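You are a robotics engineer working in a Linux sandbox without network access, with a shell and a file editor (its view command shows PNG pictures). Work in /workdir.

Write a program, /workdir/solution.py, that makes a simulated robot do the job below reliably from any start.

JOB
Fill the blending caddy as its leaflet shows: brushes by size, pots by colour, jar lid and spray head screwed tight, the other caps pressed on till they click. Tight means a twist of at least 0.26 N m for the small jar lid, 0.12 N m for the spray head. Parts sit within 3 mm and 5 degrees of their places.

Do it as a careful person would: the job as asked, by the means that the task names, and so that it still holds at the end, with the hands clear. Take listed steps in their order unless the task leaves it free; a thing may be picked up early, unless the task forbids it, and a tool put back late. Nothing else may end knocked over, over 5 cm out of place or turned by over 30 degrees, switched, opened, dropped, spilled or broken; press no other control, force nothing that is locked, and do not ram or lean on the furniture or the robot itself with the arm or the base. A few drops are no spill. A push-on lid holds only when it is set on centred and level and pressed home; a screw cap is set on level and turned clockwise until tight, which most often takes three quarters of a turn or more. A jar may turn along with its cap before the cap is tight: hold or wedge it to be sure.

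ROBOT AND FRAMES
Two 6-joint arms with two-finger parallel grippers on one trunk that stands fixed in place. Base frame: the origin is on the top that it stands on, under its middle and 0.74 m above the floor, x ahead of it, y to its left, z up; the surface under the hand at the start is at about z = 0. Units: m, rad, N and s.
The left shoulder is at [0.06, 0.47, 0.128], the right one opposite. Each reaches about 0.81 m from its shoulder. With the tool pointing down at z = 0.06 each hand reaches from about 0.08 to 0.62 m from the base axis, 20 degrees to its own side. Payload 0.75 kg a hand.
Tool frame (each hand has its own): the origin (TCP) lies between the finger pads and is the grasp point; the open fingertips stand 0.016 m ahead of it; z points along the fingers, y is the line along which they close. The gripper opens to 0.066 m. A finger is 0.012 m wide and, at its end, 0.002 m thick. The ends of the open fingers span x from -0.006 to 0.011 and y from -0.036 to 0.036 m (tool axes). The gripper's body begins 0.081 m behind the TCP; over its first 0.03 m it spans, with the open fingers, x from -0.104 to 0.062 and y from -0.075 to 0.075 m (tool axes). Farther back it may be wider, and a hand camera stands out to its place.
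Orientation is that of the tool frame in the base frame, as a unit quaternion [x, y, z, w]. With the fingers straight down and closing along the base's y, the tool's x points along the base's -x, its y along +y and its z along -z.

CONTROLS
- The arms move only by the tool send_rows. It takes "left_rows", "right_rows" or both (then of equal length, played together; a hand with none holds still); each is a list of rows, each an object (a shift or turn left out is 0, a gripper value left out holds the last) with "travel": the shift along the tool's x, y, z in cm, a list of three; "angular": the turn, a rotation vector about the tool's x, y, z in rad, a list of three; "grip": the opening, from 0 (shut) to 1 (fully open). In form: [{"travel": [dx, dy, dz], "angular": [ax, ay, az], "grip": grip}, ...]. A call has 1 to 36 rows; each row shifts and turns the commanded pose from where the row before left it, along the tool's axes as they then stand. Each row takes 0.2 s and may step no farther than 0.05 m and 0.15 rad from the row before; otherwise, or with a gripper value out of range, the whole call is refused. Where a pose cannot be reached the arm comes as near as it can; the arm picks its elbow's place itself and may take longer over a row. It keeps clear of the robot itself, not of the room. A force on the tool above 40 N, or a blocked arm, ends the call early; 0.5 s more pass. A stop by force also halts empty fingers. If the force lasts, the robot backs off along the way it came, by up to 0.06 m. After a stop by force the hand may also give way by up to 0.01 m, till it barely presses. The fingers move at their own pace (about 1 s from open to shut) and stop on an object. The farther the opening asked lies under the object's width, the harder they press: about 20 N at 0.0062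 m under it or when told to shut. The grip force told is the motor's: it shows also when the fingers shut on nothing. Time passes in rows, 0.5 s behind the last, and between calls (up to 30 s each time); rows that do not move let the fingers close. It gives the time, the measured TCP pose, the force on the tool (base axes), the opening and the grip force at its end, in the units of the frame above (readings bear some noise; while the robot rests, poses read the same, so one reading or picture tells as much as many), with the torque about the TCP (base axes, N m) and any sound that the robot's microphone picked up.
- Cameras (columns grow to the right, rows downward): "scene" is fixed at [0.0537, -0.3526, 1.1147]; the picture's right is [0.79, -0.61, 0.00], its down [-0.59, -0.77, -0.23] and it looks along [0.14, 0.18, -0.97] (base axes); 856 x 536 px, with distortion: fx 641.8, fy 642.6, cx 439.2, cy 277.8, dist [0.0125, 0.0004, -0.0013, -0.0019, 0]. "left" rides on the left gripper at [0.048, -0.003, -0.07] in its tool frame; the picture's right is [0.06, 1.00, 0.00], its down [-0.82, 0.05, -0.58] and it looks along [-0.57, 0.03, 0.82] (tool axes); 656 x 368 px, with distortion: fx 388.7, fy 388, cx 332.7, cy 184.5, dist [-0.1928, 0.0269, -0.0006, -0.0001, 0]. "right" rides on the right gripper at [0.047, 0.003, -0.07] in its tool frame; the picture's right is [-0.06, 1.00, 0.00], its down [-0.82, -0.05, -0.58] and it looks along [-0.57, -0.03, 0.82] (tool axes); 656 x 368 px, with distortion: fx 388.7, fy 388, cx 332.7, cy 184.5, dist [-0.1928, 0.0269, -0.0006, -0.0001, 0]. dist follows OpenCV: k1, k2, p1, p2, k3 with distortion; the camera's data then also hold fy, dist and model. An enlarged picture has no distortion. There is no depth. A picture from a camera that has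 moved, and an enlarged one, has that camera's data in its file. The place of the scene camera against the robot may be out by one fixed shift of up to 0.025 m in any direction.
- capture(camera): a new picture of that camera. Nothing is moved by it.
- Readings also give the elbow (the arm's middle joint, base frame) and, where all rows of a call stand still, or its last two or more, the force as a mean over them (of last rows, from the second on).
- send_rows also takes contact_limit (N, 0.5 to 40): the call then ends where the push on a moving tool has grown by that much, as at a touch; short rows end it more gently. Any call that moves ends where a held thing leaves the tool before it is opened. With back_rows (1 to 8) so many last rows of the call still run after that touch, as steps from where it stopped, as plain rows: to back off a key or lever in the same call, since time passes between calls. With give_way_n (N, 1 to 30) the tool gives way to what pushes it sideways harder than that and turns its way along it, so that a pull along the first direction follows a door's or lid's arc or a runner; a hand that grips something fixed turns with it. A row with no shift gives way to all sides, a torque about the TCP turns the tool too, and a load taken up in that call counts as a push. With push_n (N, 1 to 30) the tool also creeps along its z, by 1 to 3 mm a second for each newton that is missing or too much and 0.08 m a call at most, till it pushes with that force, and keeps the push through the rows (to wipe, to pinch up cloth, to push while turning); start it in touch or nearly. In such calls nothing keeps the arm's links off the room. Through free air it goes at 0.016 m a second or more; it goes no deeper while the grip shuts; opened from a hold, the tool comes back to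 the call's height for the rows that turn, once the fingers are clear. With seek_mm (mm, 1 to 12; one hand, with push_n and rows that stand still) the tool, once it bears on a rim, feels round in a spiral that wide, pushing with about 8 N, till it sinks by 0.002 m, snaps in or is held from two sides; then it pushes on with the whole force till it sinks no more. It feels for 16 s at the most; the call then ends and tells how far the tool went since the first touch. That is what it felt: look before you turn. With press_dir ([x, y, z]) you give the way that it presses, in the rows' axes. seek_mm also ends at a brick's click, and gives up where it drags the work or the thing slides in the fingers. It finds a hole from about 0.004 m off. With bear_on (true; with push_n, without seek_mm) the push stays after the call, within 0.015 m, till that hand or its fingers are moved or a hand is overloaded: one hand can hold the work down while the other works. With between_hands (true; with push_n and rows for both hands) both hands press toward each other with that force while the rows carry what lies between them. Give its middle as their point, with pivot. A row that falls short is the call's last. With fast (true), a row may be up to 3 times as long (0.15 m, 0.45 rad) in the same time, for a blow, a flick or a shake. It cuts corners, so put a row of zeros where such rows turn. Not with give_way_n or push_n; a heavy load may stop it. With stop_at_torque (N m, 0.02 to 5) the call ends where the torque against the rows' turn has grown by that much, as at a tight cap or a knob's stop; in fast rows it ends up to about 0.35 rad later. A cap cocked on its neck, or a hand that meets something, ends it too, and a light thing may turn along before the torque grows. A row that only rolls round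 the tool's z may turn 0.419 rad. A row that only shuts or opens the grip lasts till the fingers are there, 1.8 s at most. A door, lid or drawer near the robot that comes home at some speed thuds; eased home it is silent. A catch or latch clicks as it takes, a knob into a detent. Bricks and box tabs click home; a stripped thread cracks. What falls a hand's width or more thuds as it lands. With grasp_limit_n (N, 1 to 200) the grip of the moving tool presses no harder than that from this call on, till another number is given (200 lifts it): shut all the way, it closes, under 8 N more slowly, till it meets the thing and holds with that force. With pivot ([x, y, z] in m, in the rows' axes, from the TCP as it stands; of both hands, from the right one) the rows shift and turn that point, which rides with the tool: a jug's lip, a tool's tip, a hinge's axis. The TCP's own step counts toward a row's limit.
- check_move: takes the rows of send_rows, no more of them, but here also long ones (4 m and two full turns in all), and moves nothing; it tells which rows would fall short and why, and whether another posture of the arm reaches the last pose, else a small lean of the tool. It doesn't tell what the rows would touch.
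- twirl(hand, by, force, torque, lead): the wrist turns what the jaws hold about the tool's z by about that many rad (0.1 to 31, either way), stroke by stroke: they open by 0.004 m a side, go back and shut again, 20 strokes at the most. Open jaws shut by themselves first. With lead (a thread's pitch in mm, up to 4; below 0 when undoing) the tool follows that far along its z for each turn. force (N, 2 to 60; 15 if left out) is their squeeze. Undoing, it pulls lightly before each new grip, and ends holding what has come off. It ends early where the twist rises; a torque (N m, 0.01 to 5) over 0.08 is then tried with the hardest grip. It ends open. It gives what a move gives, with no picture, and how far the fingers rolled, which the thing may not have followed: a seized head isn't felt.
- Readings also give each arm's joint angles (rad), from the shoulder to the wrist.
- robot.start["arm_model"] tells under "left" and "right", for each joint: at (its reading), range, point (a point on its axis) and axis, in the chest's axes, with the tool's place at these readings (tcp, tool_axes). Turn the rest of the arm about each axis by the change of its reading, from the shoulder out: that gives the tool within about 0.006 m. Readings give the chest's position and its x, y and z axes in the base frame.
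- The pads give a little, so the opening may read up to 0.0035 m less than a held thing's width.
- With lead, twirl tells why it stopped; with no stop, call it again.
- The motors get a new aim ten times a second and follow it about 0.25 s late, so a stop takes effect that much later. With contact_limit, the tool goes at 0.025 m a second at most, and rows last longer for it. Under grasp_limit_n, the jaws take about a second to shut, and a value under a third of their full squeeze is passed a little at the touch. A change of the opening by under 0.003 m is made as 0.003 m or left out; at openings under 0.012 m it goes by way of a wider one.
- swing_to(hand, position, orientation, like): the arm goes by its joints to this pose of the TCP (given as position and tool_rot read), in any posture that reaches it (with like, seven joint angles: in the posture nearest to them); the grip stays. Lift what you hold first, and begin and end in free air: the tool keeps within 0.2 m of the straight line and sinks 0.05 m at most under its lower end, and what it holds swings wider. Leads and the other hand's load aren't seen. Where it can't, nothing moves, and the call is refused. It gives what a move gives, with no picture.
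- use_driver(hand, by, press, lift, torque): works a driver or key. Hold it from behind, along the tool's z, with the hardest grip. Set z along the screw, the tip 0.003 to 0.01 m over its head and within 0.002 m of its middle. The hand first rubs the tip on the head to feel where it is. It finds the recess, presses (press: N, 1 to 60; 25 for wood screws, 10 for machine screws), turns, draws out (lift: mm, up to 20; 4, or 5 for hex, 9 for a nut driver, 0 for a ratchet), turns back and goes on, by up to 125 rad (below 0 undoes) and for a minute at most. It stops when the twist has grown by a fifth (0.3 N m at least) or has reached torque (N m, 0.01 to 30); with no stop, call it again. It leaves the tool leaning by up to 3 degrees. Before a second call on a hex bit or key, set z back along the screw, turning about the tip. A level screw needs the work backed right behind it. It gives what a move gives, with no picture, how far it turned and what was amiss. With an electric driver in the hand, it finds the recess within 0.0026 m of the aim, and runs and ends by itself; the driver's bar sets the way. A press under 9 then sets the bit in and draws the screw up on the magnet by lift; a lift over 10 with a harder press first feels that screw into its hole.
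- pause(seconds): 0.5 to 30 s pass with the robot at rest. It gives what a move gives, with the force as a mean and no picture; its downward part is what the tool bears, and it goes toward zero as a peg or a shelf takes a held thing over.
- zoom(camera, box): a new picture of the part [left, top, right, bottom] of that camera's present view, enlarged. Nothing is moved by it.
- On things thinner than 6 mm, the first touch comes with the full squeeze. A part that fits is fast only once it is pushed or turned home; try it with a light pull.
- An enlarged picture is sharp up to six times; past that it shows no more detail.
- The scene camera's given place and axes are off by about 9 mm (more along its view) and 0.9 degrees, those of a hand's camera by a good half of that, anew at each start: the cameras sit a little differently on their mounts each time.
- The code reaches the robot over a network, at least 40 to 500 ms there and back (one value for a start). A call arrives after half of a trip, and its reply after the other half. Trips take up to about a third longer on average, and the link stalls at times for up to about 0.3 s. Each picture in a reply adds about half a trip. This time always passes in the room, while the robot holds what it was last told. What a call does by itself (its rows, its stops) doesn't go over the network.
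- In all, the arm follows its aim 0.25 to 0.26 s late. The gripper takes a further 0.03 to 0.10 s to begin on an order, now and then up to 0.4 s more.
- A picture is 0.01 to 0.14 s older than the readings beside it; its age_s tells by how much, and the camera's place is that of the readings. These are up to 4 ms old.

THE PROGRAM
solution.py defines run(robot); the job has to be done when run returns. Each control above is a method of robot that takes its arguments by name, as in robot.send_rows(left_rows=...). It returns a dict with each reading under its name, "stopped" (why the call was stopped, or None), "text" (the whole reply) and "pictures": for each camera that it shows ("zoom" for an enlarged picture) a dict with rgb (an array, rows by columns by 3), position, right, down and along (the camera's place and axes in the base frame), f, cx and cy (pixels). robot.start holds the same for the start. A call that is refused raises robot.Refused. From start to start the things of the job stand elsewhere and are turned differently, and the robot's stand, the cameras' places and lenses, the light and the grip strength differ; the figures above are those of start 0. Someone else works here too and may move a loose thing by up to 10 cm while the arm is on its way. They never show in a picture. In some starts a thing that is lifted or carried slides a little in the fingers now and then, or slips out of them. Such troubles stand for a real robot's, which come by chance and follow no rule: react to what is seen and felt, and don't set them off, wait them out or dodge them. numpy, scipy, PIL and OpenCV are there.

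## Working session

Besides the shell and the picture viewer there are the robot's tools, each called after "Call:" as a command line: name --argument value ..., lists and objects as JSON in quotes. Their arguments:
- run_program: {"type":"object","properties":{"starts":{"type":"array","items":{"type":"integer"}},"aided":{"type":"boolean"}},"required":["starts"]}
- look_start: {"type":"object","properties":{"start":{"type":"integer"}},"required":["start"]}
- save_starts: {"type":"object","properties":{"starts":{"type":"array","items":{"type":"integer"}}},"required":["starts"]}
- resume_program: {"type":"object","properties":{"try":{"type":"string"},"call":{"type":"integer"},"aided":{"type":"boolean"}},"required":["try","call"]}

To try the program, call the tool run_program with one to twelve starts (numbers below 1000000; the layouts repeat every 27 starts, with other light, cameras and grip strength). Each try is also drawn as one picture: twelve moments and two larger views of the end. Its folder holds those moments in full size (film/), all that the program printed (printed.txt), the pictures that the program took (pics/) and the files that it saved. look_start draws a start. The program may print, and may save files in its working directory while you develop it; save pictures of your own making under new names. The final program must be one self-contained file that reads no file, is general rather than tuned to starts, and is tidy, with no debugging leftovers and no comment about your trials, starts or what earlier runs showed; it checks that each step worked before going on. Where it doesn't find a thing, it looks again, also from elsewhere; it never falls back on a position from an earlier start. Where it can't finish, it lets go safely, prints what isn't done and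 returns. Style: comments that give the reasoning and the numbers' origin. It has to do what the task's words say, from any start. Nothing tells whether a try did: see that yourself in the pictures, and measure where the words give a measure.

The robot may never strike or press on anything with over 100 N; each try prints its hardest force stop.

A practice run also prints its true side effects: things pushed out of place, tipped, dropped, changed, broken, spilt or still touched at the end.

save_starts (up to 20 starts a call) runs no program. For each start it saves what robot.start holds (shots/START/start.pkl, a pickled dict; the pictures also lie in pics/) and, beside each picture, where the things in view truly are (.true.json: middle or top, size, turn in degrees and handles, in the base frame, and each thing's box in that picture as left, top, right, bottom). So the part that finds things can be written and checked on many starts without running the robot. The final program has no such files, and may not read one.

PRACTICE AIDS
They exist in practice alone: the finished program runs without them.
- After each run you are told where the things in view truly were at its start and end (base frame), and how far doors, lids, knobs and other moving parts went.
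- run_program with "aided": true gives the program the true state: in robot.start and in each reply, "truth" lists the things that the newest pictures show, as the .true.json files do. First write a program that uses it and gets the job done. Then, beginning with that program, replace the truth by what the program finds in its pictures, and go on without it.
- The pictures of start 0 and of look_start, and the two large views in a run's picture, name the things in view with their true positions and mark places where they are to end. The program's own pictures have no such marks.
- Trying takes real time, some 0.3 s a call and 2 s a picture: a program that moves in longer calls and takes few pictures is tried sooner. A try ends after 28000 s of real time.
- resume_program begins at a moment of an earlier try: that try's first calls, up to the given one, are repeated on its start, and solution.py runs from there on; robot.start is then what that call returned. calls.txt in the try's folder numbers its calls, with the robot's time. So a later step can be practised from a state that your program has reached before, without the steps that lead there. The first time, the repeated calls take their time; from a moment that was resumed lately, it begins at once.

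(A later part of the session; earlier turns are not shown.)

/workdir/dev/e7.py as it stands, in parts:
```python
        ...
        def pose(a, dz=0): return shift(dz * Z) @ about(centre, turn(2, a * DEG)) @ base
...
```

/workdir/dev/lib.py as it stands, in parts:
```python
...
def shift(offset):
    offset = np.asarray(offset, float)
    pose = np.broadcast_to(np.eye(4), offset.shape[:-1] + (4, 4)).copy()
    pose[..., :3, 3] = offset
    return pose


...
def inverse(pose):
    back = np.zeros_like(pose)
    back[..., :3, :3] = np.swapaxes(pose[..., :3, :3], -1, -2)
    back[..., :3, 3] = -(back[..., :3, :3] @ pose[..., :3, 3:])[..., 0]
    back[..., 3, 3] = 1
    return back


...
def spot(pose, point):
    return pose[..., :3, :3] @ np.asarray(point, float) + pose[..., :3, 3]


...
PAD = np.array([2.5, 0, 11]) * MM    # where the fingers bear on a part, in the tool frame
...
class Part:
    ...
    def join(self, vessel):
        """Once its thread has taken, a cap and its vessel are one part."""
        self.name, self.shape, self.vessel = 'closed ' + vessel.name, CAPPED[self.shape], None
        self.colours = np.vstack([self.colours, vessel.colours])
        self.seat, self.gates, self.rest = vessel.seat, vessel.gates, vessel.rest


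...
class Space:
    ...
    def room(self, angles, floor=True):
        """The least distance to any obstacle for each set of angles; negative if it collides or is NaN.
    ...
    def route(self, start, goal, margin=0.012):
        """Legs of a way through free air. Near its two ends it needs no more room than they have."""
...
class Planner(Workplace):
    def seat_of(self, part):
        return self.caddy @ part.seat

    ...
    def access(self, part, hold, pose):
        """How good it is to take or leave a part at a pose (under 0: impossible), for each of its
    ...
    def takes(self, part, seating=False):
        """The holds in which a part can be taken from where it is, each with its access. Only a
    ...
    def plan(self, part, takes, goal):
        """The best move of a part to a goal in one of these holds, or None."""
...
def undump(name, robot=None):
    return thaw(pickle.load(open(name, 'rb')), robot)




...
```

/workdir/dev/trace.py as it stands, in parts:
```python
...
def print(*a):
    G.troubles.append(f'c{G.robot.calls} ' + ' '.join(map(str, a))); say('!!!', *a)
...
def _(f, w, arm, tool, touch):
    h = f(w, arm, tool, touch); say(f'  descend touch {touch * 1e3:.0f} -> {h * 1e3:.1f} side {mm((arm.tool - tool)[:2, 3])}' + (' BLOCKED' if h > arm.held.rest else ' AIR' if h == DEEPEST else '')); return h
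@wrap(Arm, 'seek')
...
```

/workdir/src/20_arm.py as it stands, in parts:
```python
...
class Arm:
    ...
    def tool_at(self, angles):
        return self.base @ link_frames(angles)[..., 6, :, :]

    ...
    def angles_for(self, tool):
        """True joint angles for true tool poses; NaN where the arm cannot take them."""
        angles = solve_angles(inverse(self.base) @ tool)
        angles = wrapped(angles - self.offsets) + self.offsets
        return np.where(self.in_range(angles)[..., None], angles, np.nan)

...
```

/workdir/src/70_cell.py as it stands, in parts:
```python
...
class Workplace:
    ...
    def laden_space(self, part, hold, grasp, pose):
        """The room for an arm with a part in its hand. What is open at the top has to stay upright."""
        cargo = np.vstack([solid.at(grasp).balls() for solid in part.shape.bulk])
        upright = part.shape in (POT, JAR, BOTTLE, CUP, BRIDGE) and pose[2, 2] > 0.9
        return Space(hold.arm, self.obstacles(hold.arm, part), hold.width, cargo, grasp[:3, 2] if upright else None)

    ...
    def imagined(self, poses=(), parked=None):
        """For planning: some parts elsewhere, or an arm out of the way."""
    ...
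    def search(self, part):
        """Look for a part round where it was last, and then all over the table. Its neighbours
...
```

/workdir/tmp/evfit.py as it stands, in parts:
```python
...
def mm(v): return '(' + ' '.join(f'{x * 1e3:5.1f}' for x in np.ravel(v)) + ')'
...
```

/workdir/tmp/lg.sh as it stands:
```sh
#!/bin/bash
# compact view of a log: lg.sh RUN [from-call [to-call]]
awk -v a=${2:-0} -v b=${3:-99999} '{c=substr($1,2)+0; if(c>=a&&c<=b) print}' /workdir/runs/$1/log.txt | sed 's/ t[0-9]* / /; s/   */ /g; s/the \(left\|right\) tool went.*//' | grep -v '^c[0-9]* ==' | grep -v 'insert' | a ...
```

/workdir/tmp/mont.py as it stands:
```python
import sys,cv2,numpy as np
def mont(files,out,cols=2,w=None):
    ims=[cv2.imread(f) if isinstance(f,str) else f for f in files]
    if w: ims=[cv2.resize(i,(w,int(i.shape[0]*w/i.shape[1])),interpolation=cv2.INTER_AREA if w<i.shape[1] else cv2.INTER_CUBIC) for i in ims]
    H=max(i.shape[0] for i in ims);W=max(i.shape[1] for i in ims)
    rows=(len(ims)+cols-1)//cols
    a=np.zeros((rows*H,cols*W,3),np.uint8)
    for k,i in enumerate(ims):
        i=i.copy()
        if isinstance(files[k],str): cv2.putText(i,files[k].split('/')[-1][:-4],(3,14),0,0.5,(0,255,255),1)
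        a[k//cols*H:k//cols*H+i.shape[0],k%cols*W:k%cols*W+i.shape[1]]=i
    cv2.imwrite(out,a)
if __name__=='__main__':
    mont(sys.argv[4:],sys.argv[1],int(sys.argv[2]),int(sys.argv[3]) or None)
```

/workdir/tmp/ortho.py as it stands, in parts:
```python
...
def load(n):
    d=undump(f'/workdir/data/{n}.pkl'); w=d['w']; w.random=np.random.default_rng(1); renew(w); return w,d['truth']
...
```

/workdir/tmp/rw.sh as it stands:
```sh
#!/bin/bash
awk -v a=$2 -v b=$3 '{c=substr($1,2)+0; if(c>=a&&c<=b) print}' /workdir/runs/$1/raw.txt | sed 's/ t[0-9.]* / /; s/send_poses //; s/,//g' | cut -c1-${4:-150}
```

```bash
cd /workdir && python3 tmp/mont.py tmp/m.png 2 656 runs/047_start6/c0129_held.jpg runs/047_start6/c0150_held.jpg runs/047_start13/c0125_held.jpg runs/047_start13/c0134_held.jpg; cat > tmp/tr.py <<'E'
import pickle,sys,re
K=pickle.load(open(f'/workdir/runs/{sys.argv[1]}/kept.pkl','rb'))
for k in K:
    if int(sys.argv[3])<=k['call']<=int(sys.argv[4]):
        print(k['call'], ' | '.join(f"{t['name'][-12:]} {[round(c*1e3) for c in t['centre']]} y{t['yaw']:.0f} t{t['tilt']}" for t in k['truth'] if re.search(sys.argv[2],t['name'])))
E
python3 tmp/tr.py 047_start6 'caddy|bridge' 90 190; python3 tmp/tr.py 047_start13 'caddy|bridge' 110 170; tmp/rw.sh 047_start6 129 149 | cut -c1-110
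```

```text
94 ending caddy [295, -220, 45] y-90 t0 | brush bridge [288, -407, 5] y-1 t0
96 ending caddy [295, -220, 45] y-90 t0 | brush bridge [288, -407, 5] y-1 t0
106 ending caddy [295, -220, 45] y-90 t0 | brush bridge [288, -407, 5] y-1 t0
121 ending caddy [295, -220, 45] y-90 t0 | brush bridge [288, -407, 5] y-1 t0
129 ending caddy [295, -220, 45] y-90 t0 | brush bridge [372, -224, 128] y-91 t31
150 ending caddy [298, -206, 45] y-86 t0 | brush bridge [369, -218, 129] y-90 t16
169 ending caddy [299, -204, 45] y-86 t0 | brush bridge [370, -218, 129] y-89 t4
186 ending caddy [299, -204, 45] y-86 t0 | brush bridge [373, -220, 128] y-90 t15
111 ending caddy [290, -219, 45] y-88 t0 | brush bridge [286, -409, 5] y1 t0
113 ending caddy [290, -219, 45] y-88 t0 | brush bridge [286, -409, 5] y1 t0
115 ending caddy [290, -219, 45] y-88 t0 | brush bridge [286, -409, 5] y1 t0
117 ending caddy [290, -219, 45] y-88 t0 | brush bridge [286, -409, 5] y1 t0
125 ending caddy [301, -213, 45] y-82 t0 | brush bridge [365, -218, 128] y-88 t6
134 ending caddy [301, -213, 45] y-82 t0 | brush bridge [370, -219, 125] y-88 t0
150 ending caddy [301, -213, 45] y-82 t0 | brush bridge [372, -217, 127] y-87 t1
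166 ending caddy [301, -213, 45] y-82 t0 | brush bridge [371, -219, 126] y-88 t0
c130 r at (373.0 -228.6 116.1) miss (3.2 -4.3 -0.3) F [1.4 -1.9 4.6] M [-0.2 0.16 0.01] w 33.5 25.2 
c131 r at (373.0 -229.4 114.7) miss (3.1 -5.1 0.3) F [7.9 0.5 2.2] M [-0.32 0.13 0.0] w 33.5 25.6 
c132 r at (372.9 -230.1 112.5) miss (3.0 -5.8 0.1) F [2.5 -7.2 9.2] M [-0.18 0.24 0.16] w 33.5 24.9 
c133 r at (373.0 -230.1 111.4) miss (3.1 -5.8 1.0) F [-3.0 -11.6 6.2] M [-0.07 0.21 0.26] w 33.5 25.5 
c134 r at (373.5 -228.9 109.2) miss (3.6 -4.6 0.8) F [2.8 -8.5 8.3] M [-0.17 0.21 0.19] w 33.5 24.8 
c135 r at (373.2 -227.4 106.7) miss (3.4 -3.1 0.2) F [3.1 -8.4 7.2] M [-0.07 0.22 0.0] w 33.5 24.8 
c136 r at (372.3 -225.3 105.8) miss (2.5 -1.0 1.4) F [4.0 -8.8 7.3] M [-0.1 0.07 -0.01] w 33.5 25.1 
c137 r at (371.1 -225.4 103.2) miss (1.2 -1.1 0.7) F [2.8 -7.8 7.6] M [-0.06 0.09 -0.01] w 33.5 25.6 
c138 r at (369.7 -223.8 100.2) miss (-0.1 0.5 -0.2) F [2.3 -6.9 6.7] M [-0.09 0.07 -0.13] w 33.5 24.6 
c139 r at (369.3 -222.7 98.8) miss (-0.6 1.6 0.4) F [1.2 -6.6 6.5] M [-0.05 0.03 -0.06] w 33.5 24.4 
c140 r at (369.2 -223.3 96.5) miss (-0.7 1.0 0.1) F [2.0 -7.0 7.7] M [-0.07 0.09 0.14] w 33.5 25.1 
c141 r at (368.6 -224.4 94.1) miss (-1.2 -0.1 -0.4) F [2.3 -6.0 6.6] M [-0.08 0.02 0.07] w 33.5 25.6 
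c142 r at (368.6 -224.0 91.6) miss (-1.2 0.3 -0.9) F [-2.6 -9.6 5.2] M [0.03 0.14 -0.01] w 33.5 25.2 
c143 r at (368.8 -224.3 90.1) miss (-1.1 -0.0 -0.3) F [2.5 -4.5 7.7] M [-0.03 0.16 0.04] w 33.5 25.1 
c144 r at (369.3 -224.3 87.9) miss (-0.5 0.0 -0.5) F [0.7 -6.5 6.9] M [-0.07 0.22 0.1] w 33.5 25.5 
c145 r at (369.0 -224.1 86.0) miss (-0.9 0.2 -0.4) F [2.2 -6.6 7.1] M [-0.1 0.19 0.07] w 33.5 25.4 
c146 r at (369.6 -223.9 84.6) miss (-0.3 0.4 0.2) F [1.1 -6.4 6.5] M [-0.12 0.15 0.06] w 33.5 24.7 
c147 r at (369.7 -223.6 82.4) miss (-0.1 0.7 -0.0) F [0.9 -5.9 7.2] M [-0.08 0.2 0.08] w 33.5 24.9 
c148 r at (369.6 -223.1 81.2) miss (-0.3 1.2 0.8) F [3.7 -4.5 5.3] M [-0.12 0.15 0.05] w 33.5 25.3 
c149 r at (369.1 -221.8 140.8) miss (-0.7 2.5 -1.6) F [0.1 -0.8 -6.0] M [0.06 -0.08 0.04] w 33.5 25.2 
```

View /workdir/tmp/m.png

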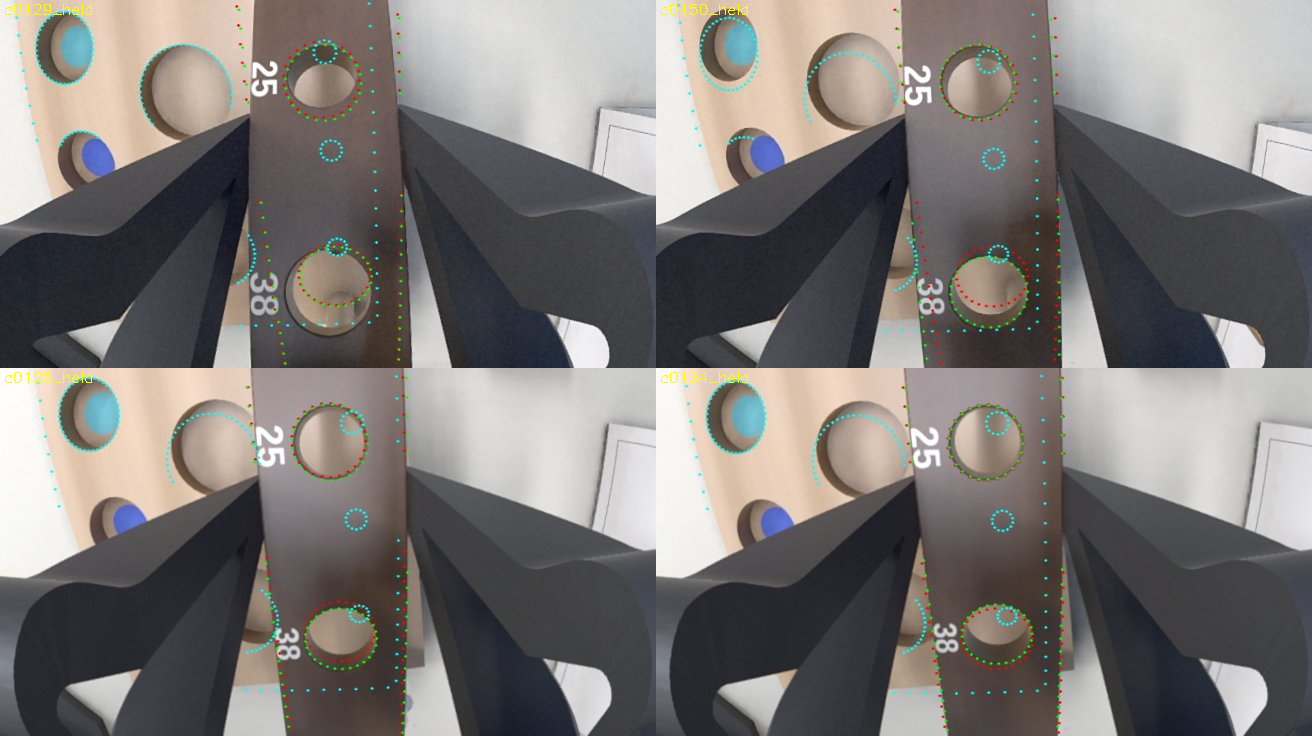

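```bash
cd /workdir && tmp/rw.sh 047_start6 124 129 | cut -c1-150; tmp/rw.sh 047_start13 120 125 | cut -c1-150; cat > tmp/e2.py <<'E'
from evfit import *
for run,c in (('047_start6',119),('047_start13',None)):
    ws=sorted(glob.glob(f'/workdir/runs/{run}/w*.pkl'), key=lambda p:int(p.split('/w')[-1][:-4]))
    w=undump(ws[1]); part=w.parts['bridge']; move=w.plan(part,w.takes(part,True),w.seat_of(part)); h=move.hold; arm=h.arm
    print(run, ws[1][-9:], 'hold', mm(spot(h.pose,PAD)))
    with w.imagined(parked=w.left):
        sp=w.laden_space(part,h,inverse(h.pose),part.pose)
        a=arm.angles_for(shift(np.arange(0,.1,.0175)[:,None]*Z)@part.pose@h.pose); print(mm(sp.room(a,False)))
        merit,ang=w.access(part,h,w.seat_of(part)); legs=sp.route(a[2],ang[0,2])
        for l in legs: print(mm(sp.room(l)[::3]), mm(arm.tool_at(l[-1])[:3,3]))
E
cd tmp; OMP_NUM_THREADS=1 python3 e2.py; python3 - <<'E'
import cv2
a=cv2.imread('/workdir/runs/047_start6/pics/000_scene.png'); print(a.shape)
cv2.imwrite('/workdir/tmp/m.png', cv2.resize(a[150:536,200:750],None,fx=2.2,fy=2.2,interpolation=cv2.INTER_CUBIC))
E
```

```text
c124 r at (293.5 -408.3 21.4) miss (-0.1 -0.6 -0.5) F [1.5 -1.1 4.1] M [-0.07 0.1 -0.03] w 47.2 0.0 
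c125 r at (293.4 -408.3 18.4) miss (0.6 -0.6 -0.6) F [2.3 -0.8 2.2] M [-0.06 0.08 -0.01] w 47.2 0.1 
c126 r grip at (291.8 -408.1 17.6) miss (-1.0 -0.4 -1.4) F [-3.1 -1.7 1.2] M [0.04 -0.23 -0.03] w 33.5 25.3 
c127 r at (291.6 -408.1 52.0) miss (-0.2 0.0 -0.6) F [-0.9 -1.4 -6.9] M [0.09 -0.23 0.01] w 33.5 25.2 
c128 r at (372.3 -229.3 139.6) miss (1.9 -4.4 -2.5) F [-8.4 -8.1 -0.7] M [-0.12 0.17 0.2] w 33.5 24.9 
c120 r at (292.1 -409.3 22.0) miss (0.3 -0.5 0.0) F [1.7 0.2 4.3] M [0.03 0.13 0.04] w 48.1 0.1 
c121 r at (291.1 -409.1 18.8) miss (0.1 -0.3 -0.2) F [2.1 -0.4 2.7] M [-0.02 0.09 0.11] w 48.1 0.0 
c122 r grip at (290.3 -408.6 17.8) miss (-0.7 0.1 -1.2) F [3.8 0.6 5.4] M [-0.12 0.23 0.04] w 33.3 32.7 
c123 r at (290.0 -408.4 52.3) miss (-0.3 0.2 -0.6) F [-1.4 -1.5 -7.2] M [0.12 -0.32 0.06] w 33.3 32.7 
c124 r at (365.5 -223.3 139.8) miss (-0.3 -1.6 -2.5) F [-5.3 -4.4 -3.2] M [-0.03 -0.04 0.08] w 33.1 33.2 
047_start6 /w119.pkl hold (  0.0   0.0   9.0)
( -9.9 -11.9 -11.9 -11.9   0.9  18.4)
(-11.9 -10.1  -0.7  16.6  29.4) (293.3 -407.8 133.3)
( 28.1  30.0  30.0  30.0  27.8  25.9  26.7  27.2  28.0  28.9  30.0  30.0  30.0  30.0) (370.4 -225.9 143.5)
047_start13 /w115.pkl hold (  0.0   0.0   9.0)
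(-10.0 -16.5 -16.5 -16.5   1.0  18.5)
(-16.5   5.5  18.3  16.1   9.4  -1.9  -1.5   0.1  -1.7   0.5   6.3  13.4  21.1  29.1) (365.8 -222.4 143.5)
(536, 856, 3)
```

View /workdir/tmp/m.png

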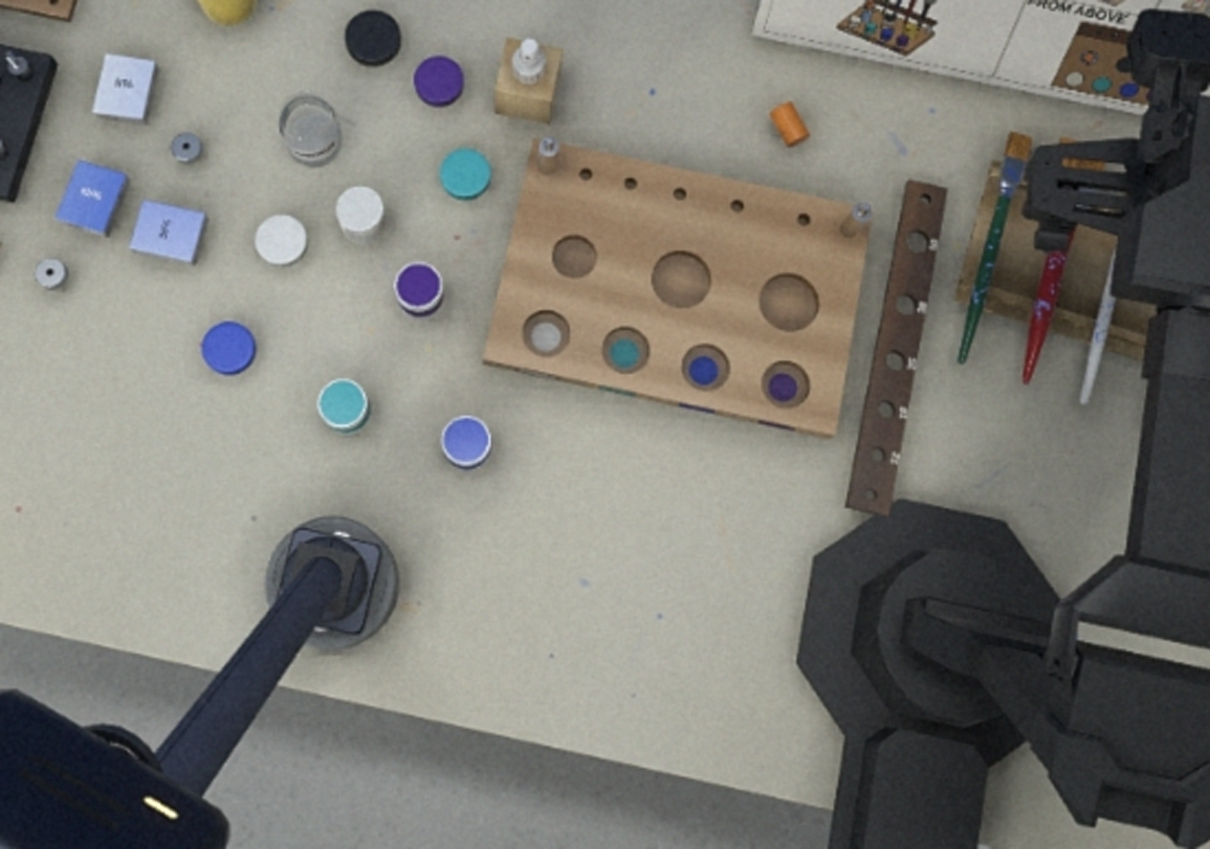

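```bash
cd /workdir && tmp/lg.sh 047_start5 470 650 | cut -c1-260; tmp/lg.sh 047_start9 90 230 | cut -c1-420; python3 tmp/tr.py 047_start9 'bridge' 93 96;  python3 tmp/tr.py 047_start9 'black' 200 210; python3 tmp/mont.py tmp/m.png 2 656 runs/047_start5/c0483_lost.jpg runs/047_start5/c0530_lost.jpg runs/047_start9/c0095_lost.jpg runs/047_start9/c0207_lost.jpg
```

```text
 |d 15 -> -1.0 |seated 238/272 m0.48 off (0.7 -0.6 -0.1) (0.3 -0.1 -0.1)
c480 take jar left lean -30 head 15 w 48.0 gap 7.0 at (339.8 262.2 -1.2)
c483 !!! Trouble: the jar is not where it was. |search jar |found {'jar': '(0.2 -0.4 0.5)'}
c503 take jar left lean -30 head 15 w 48.0 gap 7.0 at (339.9 261.8 -0.6)
c507 !!! Trouble: the jar is not where it was. |search jar |found {'jar': '(-0.2 0.1 -0.4)'}
c527 take jar left lean -30 head 15 w 48.0 gap 7.0 at (339.8 261.9 -1.1)
c530 !!! Trouble: the jar is not where it was. |search jar |found {'jar': '(0.2 0.2 -0.6)'}
c549 take jar left lean -30 head 15 w 48.0 gap 7.0 at (340.0 262.1 -1.7)
c552 !!! Trouble: the jar is not where it was. |search jar |found {'jar': '(0.0 0.0 -2.0)', 'overcap': '(-0.3 -7.6 -0.0)'}
c621 take jar left lean -30 head 15 w 48.0 gap 7.0 at (340.0 262.1 -3.6)
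c624 !!! Trouble: the jar is not where it was. |search jar |found {'jar': '(-0.2 -0.2 0.3)'}
c644 take jar left lean -30 head 90 w 48.0 gap 7.0 at (339.8 261.9 -3.3)
c647 !!! Trouble: the jar is not where it was.
c647 !!! Giving up: 6 attempts with the jar have failed.
c648 !!! Not done: jar, bottle, jar lid, spray head, overcap, purple pot, blue pot, teal pot, white pot, purple lid, blue lid, teal lid, white lid.
 |prepared [] -0.6800000000000026
c92 take bridge right lean 0 head 90 w 34.0 gap 7.0 at (252.8 -355.3 -0.5)
c95 !!! Trouble: the bridge is not where it was. |search bridge |found {'bridge': '(46.4 19.7 0.2)', 'white brush': '(173.7 6.5 -2.8)'}
c113 take bridge right lean 0 head 90 w 34.0 gap 7.0 at (299.2 -335.6 -0.3) |sight 166/186 m0.56 moved (-0.2 0.0 0.0) |held w 33.3 off (-1.3 0.0 -1.3) ease 1.0 |ih 107/116 slip (0.0 -0.0 0.2) (0.1 -0.3 -0.3) w 33.3 |caddy 101/107 (0.1 0.3 0.1) |d 16 -> -0.4 |seated 178/191 m0.58 off (0.2 0.3 -0.2) (-0.1 0.1 0.1)
c145 take black brush right lean -55 head -170 w 17.4 gap 7.0 at (212.1 -580.2 25.9) |sight 96/106 m0.51 moved (2.0 0.4 -0.8) |held w 18.8 off (-0.5 0.0 -1.6) ease 0.9 |ih 80/103 slip (-0.2 -0.4 -0.2) (0.1 -0.2 0.4) w 18.8 |caddy 51/60 (0.4 -0.6 -0.0) |d 77 -> 1.1 
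c204 take black brush right lean -55 head 80 w 17.4 gap 7.0 at (130.9 -245.9 12.1)
c207 !!! Trouble: the black brush is not where it was. |search black brush
95 brush bridge [303, -335, 5] y0 t0
207 ending brush [135, -242, 124] y-155 t2
```

View /workdir/tmp/m.png

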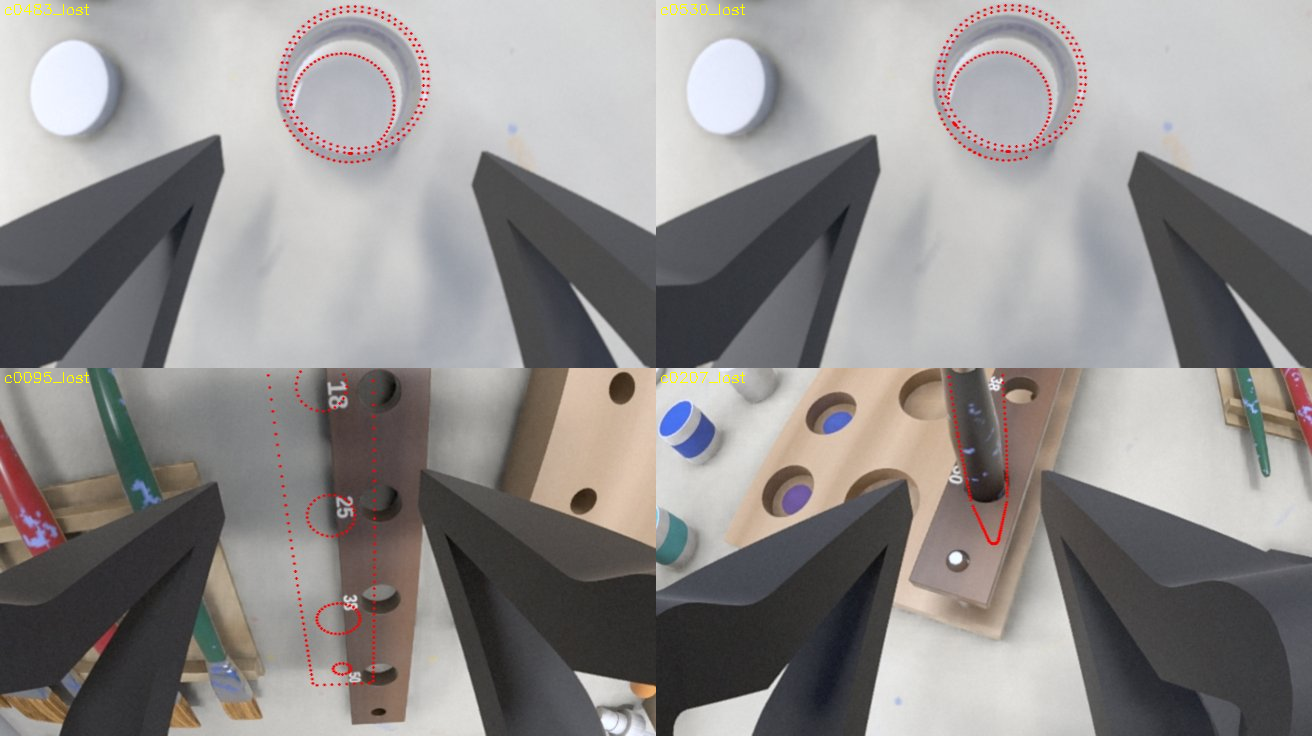

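```bash
cd /workdir && sed -n '/^def matches/,/^def overlap/p' src/65_relief.py; f(){ awk -v a="$2" '$0~"== "a"$"{p=1;next} /== /{p=0} p' runs/047_start$1/log.txt | grep -v "insert\|caddy" | sed 's/^c\([0-9]*\) t[0-9]* */\1 /; s/descend touch/d/; s/merit /m/; s/side//; s/in hand/ih/; s/the \(left\|right\) tool went.*//; s/turned ([^)]*)//; s/BLOCKED/B/; s/ w [0-9.]*$//; s/  */ /g' | awk '{printf "%s%s", ($2=="take"?"\n"$1" ":"|"), substr($0,index($0,$2))}'; echo; }; f 12 jar | cut -c1-700; f 12 "spray head" | cut -c1-1100;  f 7 "spray head" | cut -c1-1000; f 8 "spray head" | cut -c1-900; f 4 "spray head" | cut -c1-800
```

```text
def matches(views, part, guesses, blockers):
    """Fit a part where votes and colours speak most for it. It gives the poses with their merit."""
    shape, tried, found = part.shape, [], []
    for votes, pose in guesses:
        near = best_views(views, shape, pose, 12)
        if near:
            suits = likeness(near, part, pose @ shape.doubles)
            tried.append((votes * suits.max(), pose @ shape.doubles[suits.argmax()], near))
    for _, pose, near in sorted(tried, key=lambda one: -one[0])[:3]:
        frame, spread = resting_freedom(shape, pose)
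        fit = Fit(near[:4], shape, pose, spread, (7, 4, 3, 2), blockers=blockers, frame=frame)
        found.append((merit_of(fit, near, part), part, fit.pose))
    return found


def overlap(solids, others):

455 take jar left lean -30 head 45 w 48.0 gap 7.0 at (332.9 253.0 0.2)|sight 119/254 m0.23 moved (0.1 -0.9 -1.9) |held w 44.8 off (0.4 0.0 -0.8) ease 1.0|ih 74/159 slip (0.3 -2.0 0.2) (-0.9 0.1 -0.3)|d 15 -> 11.3 (0.4 0.7) B|seek (1.1 -2.5 -13.9) |d 0 -> 4.2 (-0.3 -0.1) B|ih 87/164 slip (-0.4 -3.4 -0.2) (2.5 0.1 -0.8)|d 15 -> 11.5 (-0.3 0.6) B|seek (-0.0 -2.2 -3.4) |d 9 -> 11.7 (0.6 -0.0) B|ih 76/145 slip (0.1 -4.4 0.1) (1.5 -0.1 -1.9)|d 15 -> 18.1 (0.1 0.8) B|ih 77/147 slip (0.2 0.2 0.2) (0.0 0.1 -0.1)|d 15 -> 18.7 (0.2 -0.2) B|ih 79/148 slip (-0.1 -0.0 -0.1) (0.0 -0.1 -0.1)|d 15 -> 16.4 (0.2 1.0) B|ih 79/148 slip (-0.0 -0.0 -0.0) (0.1 -0.0 -0.0)|d 15 -> 18.6 (0.8 0.0) B|ih 78/147 slip (0.1
626 take jar right lean -40 head -45 w 48.0 gap 7.0 at (440.0 90.0 0.0)|sight 111/283 m0.27 moved (0.6 1.1 -0.4) |held w 43.1 off (0.0 0.0 -0.2) ease 1.0|ih 94/151 slip (0.4 -0.0 0.3) (0.4 -0.1 0.2)|d 15 -> -0.6 (-0.8 0.7)|seated 175/267 m0.38 off (0.6 -0.1 0.0) (0.4 -0.1 -0.0)

873 take spray head left lean -100 head -90 w 3.7 gap 7.0 at (360.0 37.4 17.4)|sight 51/59 m0.43 moved (-1.1 -0.5 -0.1) |held w 2.8 off (-0.9 -0.0 -1.9) ease 1.0|ih 29/40 slip (0.1 0.0 -0.1) (0.4 0.4 0.4)|d 4 -> -9.0 (0.7 0.6) AIR
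899 take spray head right lean -70 head -75 w 27.4 gap 7.0 at (370.0 110.0 17.8)|sight 110/205 m0.44 moved (1.9 -2.8 -1.4) |held w 25.6 off (0.1 -0.0 -0.2) ease 0.9|ih 126/176 slip (-0.0 0.9 -0.1) (-0.5 -0.1 -0.7)|d 66 -> 16.0 (0.3 -0.3) B|seek (-1.2 3.3 0.1) |d 16 -> 15.9 (-0.3 -0.7) B|ih 124/177 slip (0.1 0.2 0.2) (0.1 -0.0 -0.0)|d 66 -> 15.9 (0.4 0.3) B|seek (1.5 0.5 -0.3) |d 16 -> 15.6 (0.7 -0.9) B|ih 125/177 slip (0.1 0.4 0.2) (0.0 -0.0 0.0)|d 66 -> 15.8 (0.5 0.2) B|seek (-0.6 -1.6 -0.4) |d 16 -> 15.8 (0.1 -0.7) B|ih 126/177 slip (0.0 0.0 0.1) (-0.1 -0.0 0.1)|d 66 -> 15.8 (-0.2 -0.1) B|seek (-0.6 3.3 -0.0) |d 16 -> 15.6 (0.8 -0.4) B|ih 120/177 slip (0.1 -0.1 0.1) (0.1 -0.0 -0.1)|d 66 -> 15.9 (-0.1 0.1) B|seek (-1.5 1.1 -0.2) |d 16 -> 15.9 (-0.3 -0.8) B|ih 126/177 slip (-0.0 0.2 -0.0) (-0.1 0.0 0.1)|d 66 -> 15.8 (0.4 -0.2) B|seek (0.1 0.7 -0.3) |d 16 -> 15.8 (-0.2 -0.5) B|ih 104/177 slip (-0.1 -2.3 -0.3) (-0.4 -0.2 0.7)|d 66 -> 14.8 (0.1 -0.3) B|seek (-0.7 1.3 -1.0) |d 15 -> 15.1 (-0.1 -0.9) B|ih 120/177 slip (0.1 2.3 0.2) (0.5 0.2 -0.9)|d 66 -> 15.9 (-0.4 0.2) B|seek (-1.3 0.6 -
1498 take spray head right lean -70 head -105 w 27.4 gap 7.0 at (340.0 -440.0 17.8)|!!! Trouble: the spray head is not where it was.|search spray head|found {'spray head': '(0.0 0.0 0.0)'}|!!! Trouble: the spray head is nowhere to be seen.|search spray head|found {'spray head': '(0.0 0.0 0.0)'}|!!! Trouble: the spray head is nowhere to be seen.|search spray head|found {'spray head': '(0.0 0.0 0.0)'}|!!! Trouble: the spray head is nowhere to be seen.|search spray head|found {'spray head': '(0.0 0.0 0.0)'}|!!! Trouble: the spray head is nowhere to be seen.|!!! Giving up: 6 attempts with the spray head have failed.|!!! Not done: spray head, overcap, purple pot, blue pot, teal pot, white pot, purple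 lid, blue lid, teal lid, white lid.

701 take spray head left lean -100 head -75 w 3.7 gap 7.0 at (434.7 9.7 16.4)|sight 53/55 m0.48 moved (0.5 0.4 0.0) |held w 2.7 off (0.1 -0.0 -1.3) ease 1.0|ih 29/34 slip (0.1 0.0 -0.1) (0.4 0.7 0.4)|d 4 -> -9.0 (0.7 -0.9) AIR
728 take spray head left lean 80 head 90 w 27.4 gap 7.0 at (90.0 100.0 17.8)|sight 154/192 m0.69 moved (4.5 1.3 -0.9) |held w 25.8 off (1.2 0.0 -0.2) ease 1.0|ih 131/162 slip (0.1 -0.4 -0.4) (-0.8 0.7 1.5)|d 66 -> 17.8 (-1.1 -0.7) B|seek (-0.0 0.9 -1.7) |d 17 -> 17.8 (-0.8 0.4) B|ih 133/162 slip (-0.0 -0.1 0.1) (-0.1 -0.0 0.1)|d 66 -> 17.8 (-0.6 0.3) B|seek (1.0 -0.4 -1.1) |d 17 -> 17.4 (-0.0 0.2) B|ih 128/162 slip (-0.0 0.0 0.1) (0.1 0.0 -0.3)|d 66 -> 17.8 (-0.8 -0.9) B|seek (0.7 -0.1 -1.8) |d 17 -> 17.4 (-0.6 0.4) B|ih 129/162 slip (-0.0 -0.1 0.1) (-0.1 0.0 0.1)|d 66 -> 17.6 (-0.4 0.1) B|seek (3.6 -1.8 -0.8) |d 17 -> 17.4 (-0.3 0.5) B|ih 131/162 slip (0.0 -0.2 -0.1) (-0.1 -0.0 0.1)|d 66 -> 17.7 (0.7 0.2) B|seek (0.5 -2.5 -0.8) |d 17 -> 17.5 (-0.1 0.4) B|ih 127/162 slip (0.0 0.2 -0.1) (-0.1 0.0 -0.1)|d 66 -> 17.4 (0.0 -0.7) B|seek (-0.9 0.3 -1.2) |d 17 -> 17.8 (-0.6 1.0) B|ih 121/162 slip (-0.0 -0.4 0.0) (0.2 -0.0 -0.1)|d 66 -> 17.6 (0.4 0.4) B|seek (0.8 -2.0 -1.3) |d 16 -> 17.4 (0.1 

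729 take spray head right lean -50 head -90 w 27.4 gap 7.0 at (140.0 -250.0 17.8)|sight 124/194 m0.55 moved (-0.3 3.4 -0.4) |held w 25.4 off (-0.2 0.0 -0.9) ease 0.8|ih 71/137 slip (-0.5 0.5 -0.6) (-1.0 0.2 -0.6)|d 66 -> 15.9 (0.1 -0.3) B|seek (1.6 3.9 -0.0) |d 16 -> 16.1 (-0.2 -0.2) B|ih 84/137 slip (0.3 0.2 0.4) (-0.2 0.0 0.8)|d 66 -> 14.7 (-1.1 0.5) B|seek (3.3 4.6 1.0) |d 16 -> 15.2 (-0.4 -0.4) B|ih 78/136 slip (-0.0 0.4 -0.0) (0.1 -0.0 -0.2)|d 66 -> 15.0 (-0.5 -0.8) B|seek (0.7 0.4 -0.4) |d 16 -> 15.5 (-1.1 -0.5) B|ih 84/136 slip (0.3 -0.4 0.3) (-0.4 -0.0 0.9)|d 66 -> 14.2 (-0.2 -0.2) B|seek (2.3 2.6 -0.3) |d 14 -> 14.4 (-0.4 -1.0) B|ih 84/136 slip (-0.4 0.4 -0.4) (0.4 0.1 -0.7)|d 66 -> 14.5 (-0.2 0.3) B|seek (1.5 1.7 -0.3) |d 15 -> 15.0 (-0.5 -0.1) B|ih 55/134 slip (0.1 -0.6 0.1) (1.2 0.0 -1.1)|d 66 -> 16.4 (-0.6 0.3) B|seek (2.0 3.0 -0.2) |d 17 -> 16.9 (-0.3 0.1) B|ih 84/136 slip 

825 take spray head right lean -50 head -90 w 27.4 gap 7.0 at (40.0 -220.0 17.8)|sight 130/199 m0.52 moved (-0.3 1.5 -1.9) |held w 25.5 off (0.6 -0.0 -0.5) ease 1.0|ih 45/132 slip (0.1 4.5 0.1) (0.7 0.3 1.2)|d 66 -> 59.4 (0.2 0.4) B|ih 38/132 slip (0.2 -0.4 0.2) (-0.3 -0.4 -0.1)|d 66 -> 59.5 (-0.1 -0.3) B|ih 42/131 slip (-0.1 0.3 -0.1) (0.0 0.2 -0.2)|d 66 -> 59.5 (-0.1 -0.6) B|ih 72/131 slip (-0.1 -4.4 -0.2) (-0.8 0.3 -4.7)|d 66 -> 14.4 (-0.6 0.5) B|seek (1.4 0.2 -0.5) |d 15 -> 14.9 (0.3 -0.1) B|ih 41/132 slip (0.2 3.8 0.3) (0.9 -0.6 4.6)|d 66 -> 59.8 (-0.4 -0.2) B|ih 39/132 slip (-0.0 0.0 -0.0) (0.1 0.0 -0.0)|d 66 -> 59.9 (-0.6 0.5) B|ih 63/137 slip (-0.5 -5.6 -0.8) (-1.6 0.7 -4.0)|d 66 -> 13.0 (-0.8 -0.0) B|seek (1.5 0.6 -11.8) |d 2 -> 1.7 (0.3 -0.3)|run down: sunk 1.2 to (-0.3 -1.1 0.8)
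```

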